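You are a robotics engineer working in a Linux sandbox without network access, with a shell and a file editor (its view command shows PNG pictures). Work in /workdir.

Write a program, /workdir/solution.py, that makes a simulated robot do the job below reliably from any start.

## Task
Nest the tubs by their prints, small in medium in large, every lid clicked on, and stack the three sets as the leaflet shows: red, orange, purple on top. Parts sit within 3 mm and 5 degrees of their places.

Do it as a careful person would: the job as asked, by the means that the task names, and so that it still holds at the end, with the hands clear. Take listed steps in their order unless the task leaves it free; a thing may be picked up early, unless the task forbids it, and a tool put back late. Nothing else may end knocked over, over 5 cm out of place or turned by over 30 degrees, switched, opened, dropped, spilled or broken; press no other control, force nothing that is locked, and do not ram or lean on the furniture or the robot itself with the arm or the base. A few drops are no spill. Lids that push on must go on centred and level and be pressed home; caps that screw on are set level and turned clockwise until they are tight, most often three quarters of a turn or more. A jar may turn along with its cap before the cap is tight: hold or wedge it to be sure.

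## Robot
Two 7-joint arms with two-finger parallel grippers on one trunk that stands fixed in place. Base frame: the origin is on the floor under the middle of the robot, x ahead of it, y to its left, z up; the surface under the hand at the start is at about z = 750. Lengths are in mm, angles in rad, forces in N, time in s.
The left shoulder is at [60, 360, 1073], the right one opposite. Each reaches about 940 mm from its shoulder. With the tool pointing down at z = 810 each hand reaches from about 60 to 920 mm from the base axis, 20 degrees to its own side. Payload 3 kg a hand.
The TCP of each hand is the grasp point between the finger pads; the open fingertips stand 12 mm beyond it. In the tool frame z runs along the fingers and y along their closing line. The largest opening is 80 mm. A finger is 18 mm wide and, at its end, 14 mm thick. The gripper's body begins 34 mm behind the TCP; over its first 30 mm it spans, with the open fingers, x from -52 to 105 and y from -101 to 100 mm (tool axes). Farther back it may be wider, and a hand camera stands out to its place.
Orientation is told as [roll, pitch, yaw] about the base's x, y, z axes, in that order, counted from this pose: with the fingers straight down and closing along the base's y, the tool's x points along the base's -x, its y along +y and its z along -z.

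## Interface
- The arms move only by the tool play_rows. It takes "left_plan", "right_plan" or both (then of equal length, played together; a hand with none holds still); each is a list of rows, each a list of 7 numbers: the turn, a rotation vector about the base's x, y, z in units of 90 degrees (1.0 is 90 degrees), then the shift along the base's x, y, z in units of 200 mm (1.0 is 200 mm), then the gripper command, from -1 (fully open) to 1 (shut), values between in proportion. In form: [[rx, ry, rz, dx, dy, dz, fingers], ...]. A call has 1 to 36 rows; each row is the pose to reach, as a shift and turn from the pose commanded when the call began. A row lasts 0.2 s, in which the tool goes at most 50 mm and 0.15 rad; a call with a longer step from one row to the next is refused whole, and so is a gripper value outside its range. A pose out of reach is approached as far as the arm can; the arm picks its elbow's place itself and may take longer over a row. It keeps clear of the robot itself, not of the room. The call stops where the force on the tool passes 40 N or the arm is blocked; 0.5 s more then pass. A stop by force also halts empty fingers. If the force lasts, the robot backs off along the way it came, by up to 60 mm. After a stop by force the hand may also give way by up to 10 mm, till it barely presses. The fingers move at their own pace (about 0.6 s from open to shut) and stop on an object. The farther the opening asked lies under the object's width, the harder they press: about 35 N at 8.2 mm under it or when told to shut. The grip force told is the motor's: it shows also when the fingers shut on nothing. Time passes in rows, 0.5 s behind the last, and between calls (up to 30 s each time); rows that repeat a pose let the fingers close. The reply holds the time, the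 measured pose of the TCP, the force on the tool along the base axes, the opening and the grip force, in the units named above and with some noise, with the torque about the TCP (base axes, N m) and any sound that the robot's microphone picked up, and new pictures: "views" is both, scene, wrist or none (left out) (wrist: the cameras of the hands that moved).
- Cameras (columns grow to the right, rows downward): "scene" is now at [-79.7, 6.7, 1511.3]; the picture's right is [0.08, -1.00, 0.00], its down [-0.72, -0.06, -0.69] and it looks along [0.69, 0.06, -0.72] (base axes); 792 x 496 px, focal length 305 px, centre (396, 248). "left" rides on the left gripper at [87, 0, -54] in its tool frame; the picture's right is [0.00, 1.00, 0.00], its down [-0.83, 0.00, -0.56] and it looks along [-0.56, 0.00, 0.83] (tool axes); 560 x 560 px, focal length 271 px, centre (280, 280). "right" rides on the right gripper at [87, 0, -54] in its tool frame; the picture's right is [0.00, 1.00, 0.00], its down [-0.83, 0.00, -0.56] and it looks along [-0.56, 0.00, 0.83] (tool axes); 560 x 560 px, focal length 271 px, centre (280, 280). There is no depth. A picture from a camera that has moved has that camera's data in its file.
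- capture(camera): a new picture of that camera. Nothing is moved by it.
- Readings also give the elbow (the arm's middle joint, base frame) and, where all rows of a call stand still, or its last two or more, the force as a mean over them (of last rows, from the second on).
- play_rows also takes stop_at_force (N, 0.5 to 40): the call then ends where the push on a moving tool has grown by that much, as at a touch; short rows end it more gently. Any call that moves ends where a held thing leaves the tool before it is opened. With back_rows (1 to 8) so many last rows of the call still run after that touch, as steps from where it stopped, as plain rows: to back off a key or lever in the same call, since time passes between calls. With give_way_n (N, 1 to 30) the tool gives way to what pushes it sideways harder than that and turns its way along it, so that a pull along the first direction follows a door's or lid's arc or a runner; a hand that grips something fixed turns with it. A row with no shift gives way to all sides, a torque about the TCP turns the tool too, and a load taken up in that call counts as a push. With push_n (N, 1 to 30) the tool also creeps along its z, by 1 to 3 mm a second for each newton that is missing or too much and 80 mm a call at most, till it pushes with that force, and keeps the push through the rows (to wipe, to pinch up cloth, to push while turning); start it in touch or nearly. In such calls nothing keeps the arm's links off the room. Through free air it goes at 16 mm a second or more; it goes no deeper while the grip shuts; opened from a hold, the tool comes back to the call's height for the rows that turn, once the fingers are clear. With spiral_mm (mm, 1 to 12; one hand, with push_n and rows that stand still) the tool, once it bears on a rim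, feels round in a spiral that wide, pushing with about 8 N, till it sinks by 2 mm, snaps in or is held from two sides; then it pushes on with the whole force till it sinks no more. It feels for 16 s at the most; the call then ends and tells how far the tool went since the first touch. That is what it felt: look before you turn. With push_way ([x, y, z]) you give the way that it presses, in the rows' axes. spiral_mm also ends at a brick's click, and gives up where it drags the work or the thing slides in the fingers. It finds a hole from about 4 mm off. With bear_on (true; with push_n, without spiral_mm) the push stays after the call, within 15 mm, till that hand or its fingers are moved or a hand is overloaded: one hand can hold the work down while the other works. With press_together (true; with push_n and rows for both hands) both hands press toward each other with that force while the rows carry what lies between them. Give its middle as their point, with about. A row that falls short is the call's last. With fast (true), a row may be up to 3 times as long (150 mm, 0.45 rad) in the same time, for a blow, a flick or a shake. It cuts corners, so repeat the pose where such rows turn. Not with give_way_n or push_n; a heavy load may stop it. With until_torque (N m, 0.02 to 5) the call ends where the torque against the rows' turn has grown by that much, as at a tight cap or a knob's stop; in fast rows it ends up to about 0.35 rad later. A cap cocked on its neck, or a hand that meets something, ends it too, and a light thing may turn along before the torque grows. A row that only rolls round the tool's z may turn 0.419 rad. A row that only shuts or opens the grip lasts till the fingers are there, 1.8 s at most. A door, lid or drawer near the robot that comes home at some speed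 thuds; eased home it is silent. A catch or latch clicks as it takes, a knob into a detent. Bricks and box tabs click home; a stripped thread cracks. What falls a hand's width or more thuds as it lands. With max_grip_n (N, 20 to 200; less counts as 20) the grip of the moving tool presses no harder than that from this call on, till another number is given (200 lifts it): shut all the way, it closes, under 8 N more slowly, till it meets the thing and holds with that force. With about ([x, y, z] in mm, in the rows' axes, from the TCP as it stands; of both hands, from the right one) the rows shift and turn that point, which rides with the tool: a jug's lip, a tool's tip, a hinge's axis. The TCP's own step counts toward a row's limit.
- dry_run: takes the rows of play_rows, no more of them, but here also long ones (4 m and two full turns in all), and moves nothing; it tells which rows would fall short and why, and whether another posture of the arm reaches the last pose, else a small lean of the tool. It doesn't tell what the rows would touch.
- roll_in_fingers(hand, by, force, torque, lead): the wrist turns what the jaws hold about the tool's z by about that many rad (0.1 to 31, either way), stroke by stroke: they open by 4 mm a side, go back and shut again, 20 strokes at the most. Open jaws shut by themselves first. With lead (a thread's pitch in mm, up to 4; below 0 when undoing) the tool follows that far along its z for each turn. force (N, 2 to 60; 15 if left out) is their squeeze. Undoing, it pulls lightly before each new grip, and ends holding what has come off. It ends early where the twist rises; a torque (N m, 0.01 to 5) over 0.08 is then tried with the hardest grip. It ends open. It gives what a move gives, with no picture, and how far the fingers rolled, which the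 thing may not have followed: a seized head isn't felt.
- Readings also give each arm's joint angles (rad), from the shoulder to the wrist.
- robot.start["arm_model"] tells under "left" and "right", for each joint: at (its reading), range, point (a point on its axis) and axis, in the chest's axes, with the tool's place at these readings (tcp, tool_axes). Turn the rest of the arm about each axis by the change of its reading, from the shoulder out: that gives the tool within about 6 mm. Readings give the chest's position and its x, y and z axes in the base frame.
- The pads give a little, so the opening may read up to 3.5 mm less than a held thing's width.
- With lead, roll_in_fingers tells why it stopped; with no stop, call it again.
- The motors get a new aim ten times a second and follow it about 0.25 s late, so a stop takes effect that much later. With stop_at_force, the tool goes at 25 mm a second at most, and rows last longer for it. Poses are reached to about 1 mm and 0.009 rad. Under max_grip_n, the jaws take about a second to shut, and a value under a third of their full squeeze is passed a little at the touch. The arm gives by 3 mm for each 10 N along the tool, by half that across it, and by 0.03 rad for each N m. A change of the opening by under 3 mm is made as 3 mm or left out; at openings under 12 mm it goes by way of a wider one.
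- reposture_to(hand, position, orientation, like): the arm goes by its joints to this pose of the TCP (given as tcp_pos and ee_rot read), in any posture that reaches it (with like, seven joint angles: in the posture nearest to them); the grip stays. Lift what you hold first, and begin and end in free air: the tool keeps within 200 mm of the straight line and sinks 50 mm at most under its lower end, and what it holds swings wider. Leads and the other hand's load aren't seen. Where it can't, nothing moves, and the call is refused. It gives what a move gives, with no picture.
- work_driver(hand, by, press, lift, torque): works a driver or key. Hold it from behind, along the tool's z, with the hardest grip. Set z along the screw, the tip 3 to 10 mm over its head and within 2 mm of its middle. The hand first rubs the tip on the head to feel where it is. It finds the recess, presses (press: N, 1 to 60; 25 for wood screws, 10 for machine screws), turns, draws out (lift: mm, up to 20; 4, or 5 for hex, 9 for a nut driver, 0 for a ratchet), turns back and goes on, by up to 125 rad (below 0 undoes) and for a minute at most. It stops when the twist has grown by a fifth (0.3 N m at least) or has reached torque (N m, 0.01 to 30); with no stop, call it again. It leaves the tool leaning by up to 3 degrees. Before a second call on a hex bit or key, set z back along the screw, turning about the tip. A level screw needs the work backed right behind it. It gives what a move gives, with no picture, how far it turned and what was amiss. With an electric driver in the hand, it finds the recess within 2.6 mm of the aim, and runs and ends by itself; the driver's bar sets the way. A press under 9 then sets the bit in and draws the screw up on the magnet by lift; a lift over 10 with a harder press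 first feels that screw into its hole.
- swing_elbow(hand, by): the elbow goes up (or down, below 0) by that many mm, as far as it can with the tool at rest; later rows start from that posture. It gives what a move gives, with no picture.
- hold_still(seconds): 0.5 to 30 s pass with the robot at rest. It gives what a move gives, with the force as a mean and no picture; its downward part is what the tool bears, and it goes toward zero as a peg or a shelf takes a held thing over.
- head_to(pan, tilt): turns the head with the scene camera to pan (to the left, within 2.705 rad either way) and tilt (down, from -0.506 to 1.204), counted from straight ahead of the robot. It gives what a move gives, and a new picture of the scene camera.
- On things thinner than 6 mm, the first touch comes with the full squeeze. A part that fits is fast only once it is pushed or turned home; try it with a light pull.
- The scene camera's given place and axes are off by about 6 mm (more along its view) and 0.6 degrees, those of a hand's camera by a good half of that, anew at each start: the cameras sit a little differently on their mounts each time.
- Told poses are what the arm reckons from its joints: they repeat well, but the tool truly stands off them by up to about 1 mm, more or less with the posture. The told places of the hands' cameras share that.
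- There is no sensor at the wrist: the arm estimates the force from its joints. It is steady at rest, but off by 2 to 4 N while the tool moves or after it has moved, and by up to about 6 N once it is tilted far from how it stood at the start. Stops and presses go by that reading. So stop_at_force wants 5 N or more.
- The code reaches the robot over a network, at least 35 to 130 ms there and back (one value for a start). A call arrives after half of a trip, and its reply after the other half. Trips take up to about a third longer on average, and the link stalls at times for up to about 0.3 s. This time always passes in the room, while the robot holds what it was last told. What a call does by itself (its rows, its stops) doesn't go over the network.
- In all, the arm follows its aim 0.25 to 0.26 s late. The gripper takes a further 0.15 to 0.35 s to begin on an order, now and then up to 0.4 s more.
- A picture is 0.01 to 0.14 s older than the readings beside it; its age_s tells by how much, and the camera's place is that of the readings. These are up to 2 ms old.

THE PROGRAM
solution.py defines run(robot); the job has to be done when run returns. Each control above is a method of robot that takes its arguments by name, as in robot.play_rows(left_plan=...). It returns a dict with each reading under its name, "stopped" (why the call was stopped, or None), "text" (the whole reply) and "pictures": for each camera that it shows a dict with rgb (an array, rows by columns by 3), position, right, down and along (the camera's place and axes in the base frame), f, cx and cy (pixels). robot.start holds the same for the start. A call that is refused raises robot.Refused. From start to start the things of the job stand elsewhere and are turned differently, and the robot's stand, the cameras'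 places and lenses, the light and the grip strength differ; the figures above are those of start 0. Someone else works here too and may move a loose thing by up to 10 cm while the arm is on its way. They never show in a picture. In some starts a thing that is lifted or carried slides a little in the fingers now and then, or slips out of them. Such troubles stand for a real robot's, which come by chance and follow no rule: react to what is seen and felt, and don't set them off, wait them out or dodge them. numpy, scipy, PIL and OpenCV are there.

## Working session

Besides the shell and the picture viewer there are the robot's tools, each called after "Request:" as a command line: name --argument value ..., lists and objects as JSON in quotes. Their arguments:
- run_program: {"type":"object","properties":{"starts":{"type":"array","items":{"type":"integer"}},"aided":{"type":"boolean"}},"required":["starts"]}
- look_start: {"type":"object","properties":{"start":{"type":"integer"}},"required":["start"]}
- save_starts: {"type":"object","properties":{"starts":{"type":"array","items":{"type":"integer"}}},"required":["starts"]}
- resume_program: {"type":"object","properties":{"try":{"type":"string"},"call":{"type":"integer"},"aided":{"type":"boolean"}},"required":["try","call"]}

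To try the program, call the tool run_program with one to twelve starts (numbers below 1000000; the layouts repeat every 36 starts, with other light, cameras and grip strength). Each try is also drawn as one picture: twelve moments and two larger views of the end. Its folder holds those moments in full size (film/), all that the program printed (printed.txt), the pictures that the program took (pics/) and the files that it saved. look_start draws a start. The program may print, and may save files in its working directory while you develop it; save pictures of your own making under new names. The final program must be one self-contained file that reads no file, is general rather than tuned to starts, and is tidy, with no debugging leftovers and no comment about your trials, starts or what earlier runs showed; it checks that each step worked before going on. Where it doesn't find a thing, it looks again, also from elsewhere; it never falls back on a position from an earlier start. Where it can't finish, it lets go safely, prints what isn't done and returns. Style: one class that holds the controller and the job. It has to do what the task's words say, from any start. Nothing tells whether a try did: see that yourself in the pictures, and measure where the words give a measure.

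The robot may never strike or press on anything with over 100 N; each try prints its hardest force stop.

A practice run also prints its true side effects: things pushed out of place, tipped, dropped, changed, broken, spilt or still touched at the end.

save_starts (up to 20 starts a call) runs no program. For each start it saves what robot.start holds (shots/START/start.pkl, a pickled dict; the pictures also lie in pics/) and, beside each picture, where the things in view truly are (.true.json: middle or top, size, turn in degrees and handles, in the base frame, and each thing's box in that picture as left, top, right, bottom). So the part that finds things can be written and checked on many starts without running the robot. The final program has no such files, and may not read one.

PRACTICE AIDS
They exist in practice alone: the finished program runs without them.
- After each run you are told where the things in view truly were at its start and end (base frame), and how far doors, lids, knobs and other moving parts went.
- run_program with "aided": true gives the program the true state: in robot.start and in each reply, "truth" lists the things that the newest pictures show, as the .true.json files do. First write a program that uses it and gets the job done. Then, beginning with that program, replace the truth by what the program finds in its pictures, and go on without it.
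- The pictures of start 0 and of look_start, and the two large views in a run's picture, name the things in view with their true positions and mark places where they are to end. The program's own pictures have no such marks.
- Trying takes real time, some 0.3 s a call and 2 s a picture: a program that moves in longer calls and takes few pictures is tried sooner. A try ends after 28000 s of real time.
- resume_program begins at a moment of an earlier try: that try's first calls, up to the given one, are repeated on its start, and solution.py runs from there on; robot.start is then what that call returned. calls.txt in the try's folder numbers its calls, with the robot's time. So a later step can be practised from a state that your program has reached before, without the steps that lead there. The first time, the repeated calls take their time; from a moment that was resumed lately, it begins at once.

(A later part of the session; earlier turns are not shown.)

```bash
cd /workdir && ls && cat src/a_vision.py
```

```text
__pycache__
allt.pkl
dev
mk.sh
mont.py
off.py
pics
runs
shots
solution.py
src
start0
t1.py
t2.py
t3.py
t4.py
t5.py
t6.py
tab.py
"""Nest three sets of tubs, click their lids on and stack the sets.

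The tubs and lids are wider than the jaws open, so they are held from inside, with the fingers
spread. All places are measured with the hand cameras. Lengths are in mm; a part's `foot` is the
middle of its underside.
"""
import itertools
from types import SimpleNamespace

import cv2
import numpy as np
from scipy import ndimage, signal
from scipy.spatial import ConvexHull
from scipy.spatial.transform import Rotation

SIZES = ("large", "medium", "small")
COLOURS = ("red", "orange", "purple")                                  # from the bottom up
HUES = {"red": (-25, 8), "orange": (14, 45), "purple": (-105, -55)}    # degrees

TABLE = 750.0
TRAY = 5.0                   # a tray's floor above the table
TUB_HEIGHT = {"large": 68.0, "medium": 56.0, "small": 44.0}
TUB_RADIUS = {"large": 57.5, "medium": 47.9, "small": 36.3}
LID_RADIUS = {"large": 60.4, "medium": 50.65, "small": 38.95}
LID_HEIGHT = 9.5
LID_SKIRT = 7.5              # how far a clicked lid reaches down over the rim
LID_FLOOR = 5.0              # the floor of a lid's recess above its foot
TUB_FLOOR = 3.0              # a tub's floor above its foot
LIP = (0.5, 1.5)             # the middle of a tub's rolled rim, inward and down from its top edge

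# The openings at which the backs of the fingers meet a part from inside.
SPREAD = {"tub": {"large": 77.5, "medium": 57.4, "small": 33.9},
          "lid": {"large": 74.4, "medium": 54.3, "small": 30.3}}
SQUEEZE = 1.6
FINGERTIP = 12.0
# A finger's pad and its slanted shank, outward from the pad's face and upward from the TCP.
FINGER = (((-1, -12), (14, -12), (14, 8), (-1, 12)), ((14, 6), (42, 34), (14, 34), (2, 12)))

SHOULDERS = {"left": np.array([60.0, 360.0]), "right": np.array([60.0, -360.0])}
SIDES = {"left": 1, "right": -1}
HIGH = 1030.0                # a TCP height that clears everything on the table
SURVEY = (("right", 490, -180), ("right", 720, -180), ("right", 720, -430), ("right", 490, -430),
          ("left", 490, 320), ("left", 490, 70), ("left", 720, 70), ("left", 720, 320),
          ("left", 720, 570), ("left", 490, 570))
# Yaw, pitch, distance beyond the tub and height above its rim.
CALIBRATION = ((0, 0, 70, 200), (-40, 0, 45, 130), (-80, 0, 45, 85), (0, 0, 45, 85), (0, 0, 0, 110),
               (0, 20, -20, 100), (0, -20, 70, 110), (40, 0, 45, 130), (80, 0, 45, 85))

ANGLES = np.linspace(0, 2 * np.pi, 72, endpoint=False)
AHEAD, UP = np.array([1.0, 0.0, 0.0]), np.array([0.0, 0.0, 1.0])
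FLAT = np.array([1.0, 1.0, 0.0])


# ---------------------------------------------------------------- geometry

def unit(v):
    return v / np.linalg.norm(v, axis=-1, keepdims=True)


def distance(a, b):
    """The distance between two points, seen from above."""
    return float(np.linalg.norm(a[:2] - b[:2]))


def spokes(angles=ANGLES):
    return np.stack([np.cos(angles), np.sin(angles), np.zeros_like(angles)], -1)


def turned(yaw=0.0, pitch=0.0):
    """A tool orientation, in degrees from pointing straight down."""
    return Rotation.from_euler("yz", [pitch, yaw], degrees=True)


def new_part(kind, size, colour=None, foot=None):
    return SimpleNamespace(kind=kind, size=size, colour=colour, foot=foot, clicked=False)


def name(part):
    return f"{part.size} {part.colour} {part.kind}"


def height(part):
    return TUB_HEIGHT[part.size] if part.kind == "tub" else LID_HEIGHT


def radius(part):
    return (TUB_RADIUS if part.kind == "tub" else LID_RADIUS)[part.size]


def top(part):
    return part.foot[2] + height(part)


def gap(a, b):
    return distance(a.foot, b.foot) - radius(a) - radius(b)


def spread(part):
    return SPREAD[part.kind][part.size]


def grip_height(part):
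    """The TCP's height above the foot of a part held from inside."""
    return height(part) - 3.0 if part.kind == "tub" else LID_FLOOR + FINGERTIP + 0.8


def hull_points(part, foot, margin=0.0):
    ring = spokes(ANGLES[::3]) * (radius(part) + margin)
    taper = 0.88 if part.kind == "tub" else 1.0
    return np.concatenate([foot + ring * taper - UP * margin, foot + ring + UP * (height(part) + margin)])


def hand_underside(tcp, turn):
    """Points on the underside of the gripper's body and its camera."""
    body = itertools.product(np.linspace(-52, 52, 9), np.linspace(-101, 101, 15), [34.0])
    camera = itertools.product(np.linspace(-105, -60, 4), np.linspace(-60, 60, 9), [34.0])
    return tcp + turn.apply(list(body) + list(camera))


def clearance(points, parts):
    """The least distance from the points to any of the parts."""
    least = np.inf
    for part in parts:
        beside = np.linalg.norm(points[:, :2] - part.foot[:2], axis=1) - radius(part)
        least = min(least, np.maximum(beside, points[:, 2] - top(part)).min())
    return least


# ---------------------------------------------------------------- pictures

def make_view(picture, mount, tcp, turn, opening):
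    """A hand camera's picture, with its pose corrected by `mount` and the hand masked out."""
    told = np.array([picture["right"], picture["down"], picture["along"]], float)
    rgb = cv2.GaussianBlur(np.asarray(picture["rgb"], np.float32), (0, 0), 0.6)
    rgb *= 100.0 / np.median(rgb.reshape(-1, 3), axis=0).clip(1)
    hsv = cv2.cvtColor(cv2.GaussianBlur(rgb, (0, 0), 0.8), cv2.COLOR_RGB2HSV)
    view = SimpleNamespace(
        rgb=rgb, grey=np.log(rgb.mean(2) + 10), hue=(hsv[..., 0] + 180) % 360 - 180, saturation=hsv[..., 1],
        f=picture["f"], middle=np.array([picture["cx"], picture["cy"]]) - 0.5,
        axes=Rotation.from_rotvec(mount[:3]).as_matrix() @ told,
        position=np.array(picture["position"]) + told.T @ mount[3:],
        free=np.ones(rgb.shape[:2], np.float32), tcp=tcp)
    for side in (-1, 1):
        for shape in FINGER:
            hide(view, tcp + turn.apply([(x, side * (opening / 2 + y), z) for x in (-10, 10) for y, z in shape]))
    hide(view, tcp + turn.apply(list(itertools.product((-30, 36), (-110, 110), (30, 50)))))
    return view


def project(view, points):
    local = (points - view.position) @ view.axes.T
    return view.middle + view.f * local[..., :2] / np.maximum(local[..., 2:], 1.0)


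def outline(view, points):
    """Mask of the pixels that the convex hull of the points covers."""
    mask = np.zeros(view.grey.shape, np.uint8)
    if ((points - view.position) @ view.axes[2]).min() > 1:
        pixels = project(view, points).clip(-5000, 5000).round().astype(np.int32)
        cv2.fillConvexPoly(mask, cv2.convexHull(pixels), 1)
    return mask > 0


def hide(view, points):
    view.free[outline(view, points)] = 0


def sample(view, image, points):
    pixels = project(view, points).astype(np.float32)
    shape = pixels.shape[:-1]
    pixels = pixels.reshape(shape[0], -1, 2)
    values = cv2.remap(image, pixels[..., 0], pixels[..., 1], cv2.INTER_LINEAR,
                       borderMode=cv2.BORDER_CONSTANT, borderValue=0)
    return values.reshape(shape)


def has_hue(view, colour):
    low, high = HUES[colour]
    return (view.hue > low) & (view.hue < high)


def tint(view, colour):
    """How strongly each pixel leans to a lid's colour, whatever its brightness."""
    weights = {"red": (1, -1, 0), "orange": (0, 1.6, -1.6), "purple": (0, -1, 1)}[colour]
    return (view.rgb @ np.array(weights, np.float32)) / (view.rgb.max(2) + 10)


def edge_points(view, part, foot, angles):
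    """Points on a tub's rim or a lid's outline, and the way across that line as seen."""
    out = spokes(angles)
    if part.kind == "tub":
        points = foot + out * (radius(part) - LIP[0]) + UP * (height(part) - LIP[1])
    else:
        points = foot + out * radius(part)
        facing = ((view.position - points) * out).sum(-1, keepdims=True) > 0
        points = points + UP * np.where(facing, 0.5, LID_HEIGHT - 1.5)
    across = unit(np.cross(points - view.position, np.cross(UP, out)))
    return points, across * np.sign((across * out).sum(-1, keepdims=True))


def edge_response(view, part, foot, offsets):
    """Evidence for the part's edge at each angle and at each offset across it."""
    step = offsets[1] - offsets[0]
    points, across = edge_points(view, part, foot, ANGLES[:, None] + np.linspace(-0.4, 0.4, 5) * ANGLES[1])
    strips = points[:, :, None] + across[:, :, None] * offsets[:, None]
    seen = sample(view, view.free, strips).min(1) > 0.99
    seen = ndimage.minimum_filter1d(seen, int(5 / step) | 1, axis=1)
    if part.kind == "tub":
        profile = ndimage.gaussian_filter1d(sample(view, view.grey, strips).mean(1), 0.6 / step, axis=1)
        inner, outer = (profile - np.roll(profile, way * round(2.5 / step), 1) for way in (1, -1))
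        bright, dark = (np.minimum((a + b) / 2, 2 * np.minimum(a, b)) for a, b in ((inner, outer), (-inner, -outer)))
        response = np.maximum(bright, 0.7 * dark) / 0.03
    else:
        profile = sample(view, tint(view, part.colour), strips).mean(1)
        response = -ndimage.gaussian_filter1d(profile, 0.6 / step, axis=1, order=1) / step / 0.04
    return response * seen, seen, across[:, 2]


def fit_part(view, part, foot, reach=5.0, depth=4.0):
    """Fit an upright part within `reach` sideways and `depth` in height of the given foot.
    Returns the fitted foot and its support: the share of the visible edge that agrees with it."""
    foot, step, rows = np.array(foot, float), 0.25, np.arange(len(ANGLES))
    span = 1.5 * reach + 0.5 * depth + 6
    offsets = np.arange(-span, span, step)
    response, seen, across = edge_response(view, part, foot, offsets)
    ray = foot + UP * height(part) - view.position
    lateral = np.arange(-reach, reach + 0.1)
    shifts = np.array([np.array([x, y, 0]) + ray / ray[2] * z for x in lateral for y in lateral
                       for z in np.linspace(-depth, depth, 2 * int(depth / 2) + 1)])
    columns = np.round((shifts @ across.T - offsets[0]) / step).astype(int).clip(0, len(offsets) - 1)
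    foot += shifts[np.argmax(np.tanh(response / 2).clip(0)[rows, columns].sum(1))]

    offsets = np.arange(-7, 7.01, step)
    for window in (2.5, 1.5, 1.5):
        response, seen, across = edge_response(view, part, foot, offsets)
        visible = seen[:, len(offsets) // 2]
        best = np.argmax(np.where(np.abs(offsets) <= window, response, -np.inf), 1)
        before, peak, after = (response[rows, best + k] for k in (-1, 0, 1))
        found = visible & (peak > 0.6) & (peak >= before) & (peak >= after)
        if found.sum() < 15:
            return foot, 0.0
        miss = offsets[best] + step * 0.5 * (after - before) / np.maximum(2 * peak - before - after, 1e-6)
        shift = np.zeros(3)
        for _ in range(8):
            error = miss - across @ shift
            weight = found * np.minimum(peak, 2) / (1 + (error / 0.35) ** 2)
            normal = across.T @ (across * weight[:, None]) + np.diag([0.02, 0.02, 0.02 if depth else 1e6])
            shift = np.linalg.solve(normal, across.T @ (weight * miss))
        foot += shift
    return foot, (found & (np.abs(error) < 0.7)).sum() / max(visible.sum(), 0.6 * len(ANGLES))


def at_level(view, part, foot, level):
    """Slide a fitted foot along its line of sight to a known height."""
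    ray = foot + UP * (height(part) - LIP[1]) - view.position
    return foot + ray / ray[2] * (level - foot[2])


def ground_grid(view, z):
    """A 1 mm grid on the plane z, round the spot that the camera looks down at."""
    drop = view.position[2] - z
    middle = view.position + view.axes[2] * 0.8 * drop
    span = np.arange(-1.0, 1.0, 1 / max(drop, 180)) * max(drop, 180)
    x, y = np.meshgrid(middle[0] + span, middle[1] + span, indexing="ij")
    return np.stack([x, y, np.full_like(x, z)], -1)


def spot(view, part, level):
    """Yield rough feet at which such a part may stand on the given level."""
    grid = ground_grid(view, level + (LID_FLOOR if part.kind == "lid" else height(part) - LIP[1]))
    vivid = view.saturation > 0.3
    if part.kind == "lid":
        mask = ndimage.binary_fill_holes(sample(view, has_hue(view, part.colour) * vivid * view.free, grid) > 0.5)
        score = cv2.distanceTransform(np.pad(mask, 1).astype(np.uint8), cv2.DIST_L2, 5)[1:-1, 1:-1].copy()
        least, apart = radius(part) - 8, radius(part)
    else:
        plain = view.free * (cv2.dilate(vivid.astype(np.uint8), np.ones((7, 7))) == 0)
        valid = cv2.erode((sample(view, plain, grid) > 0.99).astype(np.float32), np.ones((7, 7)))
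        flat = cv2.GaussianBlur(sample(view, view.grey, grid), (0, 0), 1.3)
        xx, yy, xy = (cv2.Sobel(flat, cv2.CV_32F, *order) / 4 for order in ((0, 2), (2, 0), (1, 1)))
        ridges = -(xx - yy + 2j * xy)
        ridges *= valid / (np.abs(ridges) + 0.01)
        span = np.arange(-int(radius(part)) - 4, int(radius(part)) + 5)
        around = span[:, None] + 1j * span[None, :]
        ring = np.exp(-0.5 * (np.abs(around) - radius(part) + LIP[0]) ** 2)
        score = signal.fftconvolve(ridges, ring * np.exp(-2j * np.angle(around)), "same").real / ring.sum()
        score, least, apart = score.astype(np.float32), 0.07, 25
    for _ in range(5):
        row, column = np.unravel_index(np.argmax(score), score.shape)
        if score[row, column] < least:
            return
        cv2.circle(score, (int(column), int(row)), int(apart), 0, -1)
        yield np.array([*grid[row, column, :2], level])


def sightings(view, part, level):
    """Yield the fitted foot and its support wherever such a part stands on about that level."""
    for place in spot(view, part, level):
        foot, support = fit_part(view, part, place, depth=8)
        if support > 0.6 and abs(foot[2] - level) < 16:
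            yield foot, support


def print_votes(view, tub, others):
    """Count the coloured pixels of a tub's print that speak for each set. The orange set shows
    oranges, the purple one grapes and the red one motifs of many colours."""
    region = outline(view, hull_points(tub, tub.foot)) & (view.free > 0) & (view.saturation > 0.17)
    for other in others:
        region &= ~outline(view, hull_points(other, other.foot, 4.0))
    orange, purple = ((region & has_hue(view, colour)).sum() for colour in COLOURS[1:])
    return np.array([region.sum() - orange - purple, orange, purple], float)


def sight_parts(view):
    """All parts that stand upright on the table or on a tray in this view."""
    found, level = [], TABLE + TRAY / 2
    for kind, colour in [("lid", colour) for colour in COLOURS] + [("tub", None)]:
        for size in SIZES:
            for foot, support in sightings(view, new_part(kind, size, colour), level):
                part = new_part(kind, size, colour)
                part.foot, part.support = at_level(view, part, foot, level), support
                if all(gap(part, other) > -8 for other in found):
                    found.append(part)
    for part in found:
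        others = [other for other in found if other is not part]
        part.votes = print_votes(view, part, others) if part.kind == "tub" else np.zeros(3)
    return found


def merge_sightings(seen):
    """Join the sightings from several views into parts, the best supported first."""
    groups = []
    for part in sorted(seen, key=lambda part: -part.support):
        for group in groups:
            if name(group[0]) == name(part) and distance(group[0].foot, part.foot) < 25:
                group.append(part)
                break
        else:
            groups.append([part])
    parts = []
    for group in sorted(groups, key=lambda group: -sum(part.support ** 4 for part in group)):
        part = new_part(group[0].kind, group[0].size, group[0].colour, np.mean([p.foot for p in group], 0))
        part.votes = sum(p.votes for p in group)
        if all(gap(part, other) > -15 for other in parts):
            parts.append(part)
    return parts


def likeness(first, second, part):
    """How well the edges of a held part agree in two views, from about 0 (gone) to 1 (unmoved)."""
    region = outline(first, hull_points(part, first.tcp - UP * grip_height(part)))
    region &= cv2.erode(first.free, np.ones((9, 9))) > 0
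    edges = []
    for view in (first, second):
        grey = cv2.GaussianBlur(view.grey, (0, 0), 1.0)
        slope = (cv2.Sobel(grey, cv2.CV_32F, 1, 0) + 1j * cv2.Sobel(grey, cv2.CV_32F, 0, 1))[region]
        edges.append(unit(slope ** 2 / (np.abs(slope) ** 2 + 0.01)))
    return np.vdot(*edges).real


def solve_mount(views, rims, level):
    """The turn and shift of a camera on its mount under which all views agree on one point at the
    given height, and how far each view then still misses that point."""
    rows, values = [], []
    for view, rim in zip(views, rims):
        ray = unit(rim - view.position)
        trust = np.eye(3) - 0.75 * np.outer(ray, ray)
        lever = np.cross(np.eye(3), view.axes @ (rim - view.position))
        rows.append(trust @ np.hstack([view.axes.T @ lever, view.axes.T, -np.eye(3)[:, :2]]))
        values.append(trust @ (UP * level - rim))
    rows, values = np.vstack(rows), np.hstack(values)
    solution = np.linalg.lstsq(rows, values, rcond=None)[0]
    return solution[:6], np.linalg.norm((rows @ solution - values).reshape(-1, 3), axis=1)
```

```bash
cd /workdir && cat src/b_control.py
```

```text
# ---------------------------------------------------------------- the controller

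class TubStacker:
    """Drives the robot through the leaflet's 18 steps. A step that can't be done raises RuntimeError."""

    def __init__(self, robot):
        self.robot = robot
        self.reading = robot.start
        self.aim = {hand: self.pose(hand) for hand in SIDES}
        self.opening = {hand: 80.0 for hand in SIDES}
        self.mount = {hand: np.zeros(6) for hand in SIDES}
        self.hand = "left"      # the hand at work; the other one is parked
        self.held = None
        self.grip_view = None   # the held part as it looked when it was gripped
        self.area = None        # the sides of the area known to be free of other things
        self.loose = []         # parts that still lie about
        self.stack = []         # parts in place
        self.steps = [new_part(kind, size, colour) for colour in COLOURS
                      for kind, sizes in (("tub", SIZES), ("lid", SIZES[::-1])) for size in sizes]

    # ------------------------------------------------------------ moving

    def pose(self, hand):
        return (np.array(self.reading[f"{hand}_tcp_pos"], float),
                Rotation.from_euler("xyz", self.reading[f"{hand}_ee_rot"]))

    @property
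    def tcp(self):
        return self.pose(self.hand)[0]

    @property
    def load(self):
        return self.reading[f"{self.hand}_contact_force"][2]

    def move(self, position=None, turn=None, opening=None, step=48.0, rest=0, **options):
        """Move the working hand in a straight line, `step` mm a row. Returns whether it was stopped."""
        hand = self.hand
        start, start_turn = self.aim[hand]
        position = start if position is None else position
        turn = start_turn if turn is None else turn
        if opening is not None:
            self.opening[hand] = opening
        shift, swing = position - start, (turn * start_turn.inv()).as_rotvec()
        count = max(np.linalg.norm(shift) / step, np.linalg.norm(swing) / 0.14, 1)
        calls = int(np.ceil(count / 30))
        count = int(np.ceil(count / calls))
        row = np.concatenate([swing / (np.pi / 2), shift / 200]) / (calls * count)
        rows = [(row * (i + 1)).tolist() + [1 - self.opening[hand] / 40] for i in range(count)]
        for _ in range(calls):
            self.reading = self.robot.play_rows(**{f"{hand}_plan": rows + rows[-1:] * rest}, **options)
            if self.reading["stopped"]:
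                break
        stopped = bool(self.reading["stopped"])
        self.aim[hand] = self.pose(hand) if stopped or distance(self.tcp, position) > 6 else (position, turn)
        return stopped

    def shift(self, by, **options):
        return self.move(self.aim[self.hand][0] + by, **options)

    def lower_to(self, position, step=5.0, force=8.0):
        """Go down to the position, trimming off the arm's present error, or until something is
        touched. Returns whether it was."""
        error = self.tcp - self.aim[self.hand][0]
        return self.move(position - 0.5 * FLAT * error, step=step, stop_at_force=force)

    def travel(self, position, turn, opening=None):
        """Go across at the height of the higher end of the way. Returns whether the hand got there."""
        start = self.aim[self.hand][0]
        level = max(start[2], position[2])
        legs = [(start * FLAT + UP * level, None, None)] if level > start[2] + 5 else []
        legs += [(position * FLAT + UP * level, turn, opening)] if level > position[2] + 5 else []
        stopped = any(self.move(*leg) for leg in legs + [(position, turn, opening)])
        return not stopped and np.linalg.norm(self.tcp - position) < 6

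    def park(self):
        self.travel(np.array([400.0, SIDES[self.hand] * 450, HIGH]), turned())

    def use(self, hand):
        if hand != self.hand:
            self.park()
            self.hand = hand

    def use_nearer_hand(self, part):
        self.use(min(SIDES, key=lambda hand: distance(SHOULDERS[hand], part.foot)))

    def grasp_turn(self, part):
        """The yaw at which the gripper's body best clears the other parts and stays over the free area."""
        others = [other for other in self.loose + self.stack if other is not part]

        def cost(yaw):
            points = hand_underside(part.foot + UP * grip_height(part), turned(yaw))
            overhang = (points[:, :2] @ self.area[:, :2].T + self.area[:, 2]).max()
            return 10 * max(0, 14 - clearance(points, others)) + max(0, overhang - 10) + abs(yaw) / 15

        return turned(min(range(-90, 91, 15), key=cost))

    # ------------------------------------------------------------ looking

    def look(self):
        hand = self.hand
        picture = self.robot.capture(camera=hand)["pictures"][hand]
        return make_view(picture, self.mount[hand], *self.pose(hand), self.opening[hand])

    def sight_loose(self, x, y):
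        """The loose parts seen from high above a spot, or from as near to it as the hand reaches."""
        out = np.array([x, y]) - SHOULDERS[self.hand]
        x, y = SHOULDERS[self.hand] + unit(out) * min(np.linalg.norm(out), 740)
        self.travel(np.array([x, y, HIGH]), turned(), 80.0)
        view = self.look()
        for part in self.stack:
            hide(view, hull_points(part, part.foot, 6.0))
        return sight_parts(view)

    def survey(self):
        """Find all 18 parts."""
        seen = []
        for dx, dy in ((0, 0), (-70, 50), (40, -60)):
            for hand, x, y in SURVEY:
                self.use(hand)
                seen += self.sight_loose(x + dx, y + dy)
            self.identify(merge_sightings(seen))
            missing = [name(part) for part in self.steps if part.foot is None]
            if not missing:
                self.loose = list(self.steps)
                corners = [hull_points(part, part.foot)[:, :2] for part in self.loose]
                self.area = ConvexHull(np.vstack(corners + list(SHOULDERS.values()))).equations
                return
        raise RuntimeError("can't find the " + ", ".join(missing))

    def identify(self, found):
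        """Give the tubs of each size to the sets by their prints, and each step its part's place."""
        for size in SIZES:
            tubs = [part for part in found if (part.kind, part.size) == ("tub", size)][:len(COLOURS)]
            order = max(itertools.permutations(range(len(COLOURS)), len(tubs)),
                        key=lambda order: sum(tub.votes[i] / (tub.votes.sum() + 10) for tub, i in zip(tubs, order)))
            for tub, i in zip(tubs, order):
                tub.colour = COLOURS[i]
        for part in self.steps:
            part.foot = next((other.foot for other in found if name(other) == name(part)), None)

    def search(self, part):
        """Find a loose part again: from above its last place, round that, and then all over the table."""
        last = part.foot
        near = [(self.hand, last[0] + x, last[1] + y) for x, y in ((10, 0), (-80, 90), (-80, -90), (70, 0))]
        for hand, x, y in near + list(SURVEY):
            self.use(hand)
            for found in sorted(self.sight_loose(x, y), key=lambda found: distance(found.foot, last)):
                if self.is_same(found, part):
                    part.foot = found.foot
                    return
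        raise RuntimeError(f"can't find the {name(part)}")

    def is_same(self, found, part):
        """Whether a sighting shows this part: by its colour or print, or else by where the others are."""
        if (found.kind, found.size) != (part.kind, part.size):
            return False
        if part.kind == "lid":
            return found.colour == part.colour
        twins = [other for other in self.loose if (other.kind, other.size) == (part.kind, part.size)]
        if any(twin is not part and distance(twin.foot, found.foot) < 25 for twin in twins):
            return False
        if found.votes.max() > 40 + 3 * np.median(found.votes):
            return COLOURS[found.votes.argmax()] == part.colour
        return min(twins, key=lambda twin: distance(twin.foot, found.foot)) is part

    def calibrate(self, base):
        """Find how the working hand's camera sits on its mount, from views all round the base tub."""
        rim = UP * (height(base) - LIP[1])
        for _ in range(3):
            self.search(base)
            views, rims = [], []
            for yaw, pitch, beyond, above in CALIBRATION:
                self.move(base.foot + rim + UP * above + turned(yaw).apply(AHEAD * beyond), turned(yaw, pitch))
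                view = self.look()
                foot, support = fit_part(view, base, base.foot, reach=14, depth=14)
                if support > 0.65:
                    views.append(view)
                    rims.append(foot + rim)
            while len(views) >= len(CALIBRATION) - 2:
                mount, misses = solve_mount(views, rims, TABLE + rim[2])
                if misses.max() < 1.0:
                    self.mount[self.hand] = mount
                    return
                del views[misses.argmax()], rims[misses.argmax()]
        raise RuntimeError(f"can't calibrate the {self.hand} camera")

    def measure_loose(self, part):
        """Refine a loose part's place from where the hand is. Returns whether it is seen there."""
        view = self.look()
        foot, support = fit_part(view, part, part.foot, reach=14, depth=8)
        if support < 0.6:
            return False
        level = min((TABLE, TABLE + TRAY), key=lambda level: abs(level - foot[2]))
        part.foot = at_level(view, part, foot, level) if foot[2] < level + 2.6 else foot
        return True

    def view_stack(self, middle, summit):
        beyond, above = (80, 235) if self.held else (55, 140)
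        self.travel(middle * FLAT + AHEAD * beyond + UP * (summit + above), turned())
        view = self.look()
        if self.held:
            hide(view, hull_points(self.held, view.tcp - UP * grip_height(self.held), 3.0))
        return view

    def find_stack(self, outer, summit):
        """Look down on the stack, and round about if it was moved, and update its place from that of
        its widest top part. Returns the view."""
        for offset in (0, 0, 75, 0, -75, 0, 0):
            view = self.view_stack(outer.foot + AHEAD * offset, summit)
            fits = [fit_part(view, outer, outer.foot, reach=8)]
            if fits[0][1] < 0.6:
                fits = [fit for fit in sightings(view, outer, outer.foot[2]) if distance(fit[0], outer.foot) < 130]
            if fits:
                moved = FLAT * (at_level(view, outer, fits[0][0], outer.foot[2]) - outer.foot)
                for part in self.stack + [outer] * (outer not in self.stack):
                    part.foot = part.foot + moved
                if offset == 0 and np.linalg.norm(moved) < 12:
                    return view
        raise RuntimeError("can't find the stack")

    def still_held(self):
        return likeness(self.grip_view, self.look(), self.held) > 0.27

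    # ------------------------------------------------------------ the base tub

    def choose_site(self, base):
        """A free spot in front of the other parts, within easy reach of both arms."""
        others = [part for part in self.loose if part is not base]
        front = min(part.foot[0] for part in others)

        def cost(site):
            room = min(distance(site, part.foot) - radius(part) for part in others)
            return 5 * max(0, 175 - room) - site[0] + 0.3 * abs(site[1])

        return min((np.array([x, y, TABLE]) for x in np.arange(front - 100, front + 100, 10)
                    for y in range(-100, 101, 10)), key=cost)

    def fetch_base(self, base):
        """Bring the large red tub, which stands too far off to be reached from above, to a free spot.
        It is pinched by its near wall, with the hand leaning outward."""
        site = self.choose_site(base)
        for _ in range(5):
            self.use_nearer_hand(base)
            out = unit(np.append(base.foot[:2] - SHOULDERS[self.hand], 0))
            heading = np.degrees(np.arctan2(out[1], out[0]))
            leaning, upright = (turned(heading, -lean) * turned(90 * SIDES[self.hand]) for lean in (20, 7))
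            back, wall = leaning.apply(UP), UP * (height(base) - 6) - out * (radius(base) - 3.5)
            self.travel(base.foot + wall + back * 100, leaning, 30.0)
            if self.measure_loose(base):
                base.foot = base.foot * FLAT + UP * TABLE
                self.move(base.foot + wall + back * 35)
                if not self.move(base.foot + wall, step=5, stop_at_force=8):
                    self.carry_base(base, site, wall, upright)
                self.move(opening=28.0, rest=2, max_grip_n=200)
                self.shift(back * 50, step=12)
            self.search(base)
            if distance(base.foot, site) < 40:
                return
        raise RuntimeError(f"can't fetch the {name(base)}")

    def carry_base(self, base, site, wall, turn):
        """Pinch the tub and carry it to the site, just above whatever is in the way."""
        way = np.linspace(base.foot, site, 30)
        level = 18 + max([TABLE + 12] + [top(part) for part in self.loose if part is not base and min(
            distance(place, part.foot) for place in way) < radius(part) + radius(base) + 25])
        self.move(opening=0.0, rest=6, max_grip_n=20)
        for place, pose, step in ((way[2], None, 12), (way[4], turn, 20), (site, turn, 30)):
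            pinching = self.reading[f"{self.hand}_grip_width"] > 1.2
            if not pinching or self.move(place * FLAT + UP * level + wall, pose, step=step):
                break
        base.foot = (self.tcp - wall) * FLAT + UP * TABLE
        if self.reading[f"{self.hand}_grip_width"] > 1.2 and not self.lower_to(base.foot + wall + UP * 12):
            self.lower_to(base.foot + wall - UP * 8, step=1.5, force=6)

    # ------------------------------------------------------------ picking

    def grip(self, part):
        """Put the fingers into the part below them and spread them. Returns whether they went in."""
        grasp = part.foot + UP * grip_height(part)
        self.lower_to(grasp)
        if self.tcp[2] > grasp[2] + 1.8:
            return False
        self.move(opening=spread(part) + SQUEEZE, rest=2)
        self.held = part
        return True

    def release(self):
        """Let go and draw the fingers out. A lid is first eased up, or the fingertips would drag it."""
        part, self.held = self.held, None
        if part.kind == "lid":
            self.shift(UP * 1.3)
        self.move(opening=spread(part) - 10, rest=1)
        self.shift(UP * 22, step=8)

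    def pick(self, part):
        """Pick up a loose part, wherever it is by now."""
        for _ in range(6):
            self.use_nearer_hand(part)
            self.travel(part.foot * FLAT + UP * (top(part) + 110), self.grasp_turn(part), spread(part) - 14)
            if self.measure_loose(part):
                self.move(part.foot * FLAT + UP * (top(part) + 45))
                self.lower_to(part.foot * FLAT + UP * (top(part) + 22))
                foot, support = fit_part(self.look(), part, part.foot, depth=0)
                if support > 0.5 and distance(foot, part.foot) < 2 and self.grip(part):
                    self.grip_view = self.look()
                    if not self.shift(UP * 28, step=10) and self.still_held():
                        return
                    self.put_back()
            self.search(part)
        raise RuntimeError(f"can't pick up the {name(part)}")

    def put_back(self):
        """Set the held part down where it came from."""
        grasp = self.held.foot + UP * grip_height(self.held)
        if distance(self.tcp, grasp) > 20:
            self.travel(grasp * FLAT + UP * (HIGH + 20), self.grasp_turn(self.held))
            self.move(grasp + UP * 80)
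        self.lower_to(grasp)
        self.release()

    # ------------------------------------------------------------ placing

    def member(self, kind, size, colour):
        return next(part for part in self.steps if name(part) == name(new_part(kind, size, colour)))

    def outer(self, part):
        """The widest part on top of the stack when this one is added."""
        if (part.kind, part.size) == ("tub", "large"):
            return self.stack[-1]
        return self.member("tub", "large", part.colour)

    def summit(self):
        return max(top(part) for part in self.stack)

    def seat(self, part):
        """Where the part's foot belongs: a lid's on its tub, and a tub's, or a closed one's, on the axis."""
        axis = FLAT * (self.stack[0].foot + self.outer(part).foot) / 2
        if part.kind == "lid":
            tub = self.member("tub", part.size, part.colour)
            return (axis if part.clicked else FLAT * tub.foot) + UP * (top(tub) - LID_SKIRT)
        below = self.stack[-1]
        return axis + UP * (below.foot[2] + (LID_FLOOR if below.kind == "lid" else TUB_FLOOR))

    def set_down(self, part):
        """Lower the held part on to its seat. Returns how far above it the part came to rest, or
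        None if nothing bore it."""
        goal = self.seat(part) + UP * grip_height(part)
        touched = self.tcp[2] > goal[2] + 12 and self.lower_to(goal + UP * 9)
        touched = touched or self.lower_to(goal - UP * 5, step=1.4, force=6)
        return self.tcp[2] - goal[2] if touched else None

    def bring(self, part):
        """Carry the held part to the stack and set it down. Returns as set_down does."""
        for _ in range(3):
            view = self.find_stack(self.outer(part), self.summit())
            if part.kind == "lid" and part.size != "large":
                tub = self.member("tub", part.size, part.colour)
                foot, support = fit_part(view, tub, tub.foot, depth=0)
                if support > 0.7:
                    tub.foot = foot
            self.travel(self.seat(part) * FLAT + UP * (self.summit() + 12 + grip_height(part)), turned())
            if not self.still_held():
                break
            rest = self.set_down(part)
            if rest is not None and rest < 10:
                return rest
        return None

    def press(self):
        """Press the held lid, harder and harder, until it clicks; then take the load off."""
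        start, unloaded = self.tcp, self.load
        for _ in range(14):
            if "snap" in self.reading["text"] or self.load - unloaded > 30:
                break
            if self.shift(0.5 * FLAT * (start - self.tcp) - UP * 2.0, step=1.0):
                break
        clicked = "snap" in self.reading["text"]
        self.move(start * FLAT + UP * (self.tcp[2] + 0.5), step=4)
        return clicked

    def leave(self, part, rest):
        """Press home a lid that lies on its tub, let go of the part and note where it should be."""
        if part.kind == "lid" and not part.clicked and rest < LID_SKIRT:
            part.clicked = self.press()
        seated = part.clicked if part.kind == "lid" else rest < 2.0
        part.foot = self.tcp * FLAT + UP * (self.seat(part)[2] + (0 if seated else rest))
        self.release()
        return seated

    def inspect(self, part):
        """Look at a part on top of the stack and update its place. Returns whether it is there."""
        outer, summit = self.outer(part), max(self.summit(), top(part))
        before = outer.foot
        covers = (part.kind, part.size) == ("lid", "large")
        view = self.view_stack(part.foot, summit) if covers else self.find_stack(outer, summit)
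        foot, support = fit_part(view, part, part.foot + outer.foot - before, reach=12, depth=6)
        if support < 0.6:
            return False
        part.foot = at_level(view, part, foot, part.foot[2]) if foot[2] < part.foot[2] + 3 else foot
        return True

    def true_up(self, part, seated):
        """Check a part just set on the stack, and grip and set it again until it sits right.
        Returns False if it isn't on the stack at all."""
        for tolerance in (1.2, 1.2, 1.6, 2.0, 2.0):
            if not self.inspect(part):
                return False
            seat = self.seat(part)
            covers = (part.kind, part.size) == ("lid", "large")
            if seated and part.foot[2] < seat[2] + 1 and (covers or distance(part.foot, seat) < tolerance):
                return True
            self.travel(part.foot * FLAT + UP * (max(self.summit(), top(part)) + 25), turned(), spread(part) - 14)
            if self.grip(part):
                self.shift(UP * 7, step=3)
                self.move(seat * FLAT + UP * self.aim[self.hand][0][2], step=3)
                seated = self.leave(part, self.set_down(part) or 0.0)
        raise RuntimeError(f"can't seat the {name(part)}")

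    def add(self, part):
        """One step of the leaflet."""
        for _ in range(4):
            self.pick(part)
            rest = self.bring(part)
            if rest is None:
                self.put_back()
            origin, seated = part.foot, rest is not None and self.leave(part, rest)
            if rest is None:
                part.foot = self.seat(part)
            if self.true_up(part, seated):
                self.loose.remove(part)
                self.stack.append(part)
                return
            part.foot, part.clicked = origin, False
            self.search(part)
        raise RuntimeError(f"can't place the {name(part)}")

    # ------------------------------------------------------------ the job

    def start_stack(self, base):
        self.fetch_base(base)
        for hand in sorted(SIDES, key=lambda hand: hand != self.hand):
            self.use(hand)
            self.calibrate(base)
        base.foot = base.foot * FLAT + UP * TABLE
        self.loose.remove(base)
        self.stack.append(base)

    def run(self):
        try:
            self.survey()
            self.start_stack(self.steps[0])
            for part in self.steps[1:]:
                self.add(part)
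        except (RuntimeError, self.robot.Refused) as error:
            print(f"Stopped: {error}. Not in place:", ", ".join(name(part) for part in self.steps[len(self.stack):]))
            if self.held:
                self.put_back()
        else:
            print("All three sets are nested, closed and stacked.")
        self.park()


def run(robot):
    TubStacker(robot).run()
```

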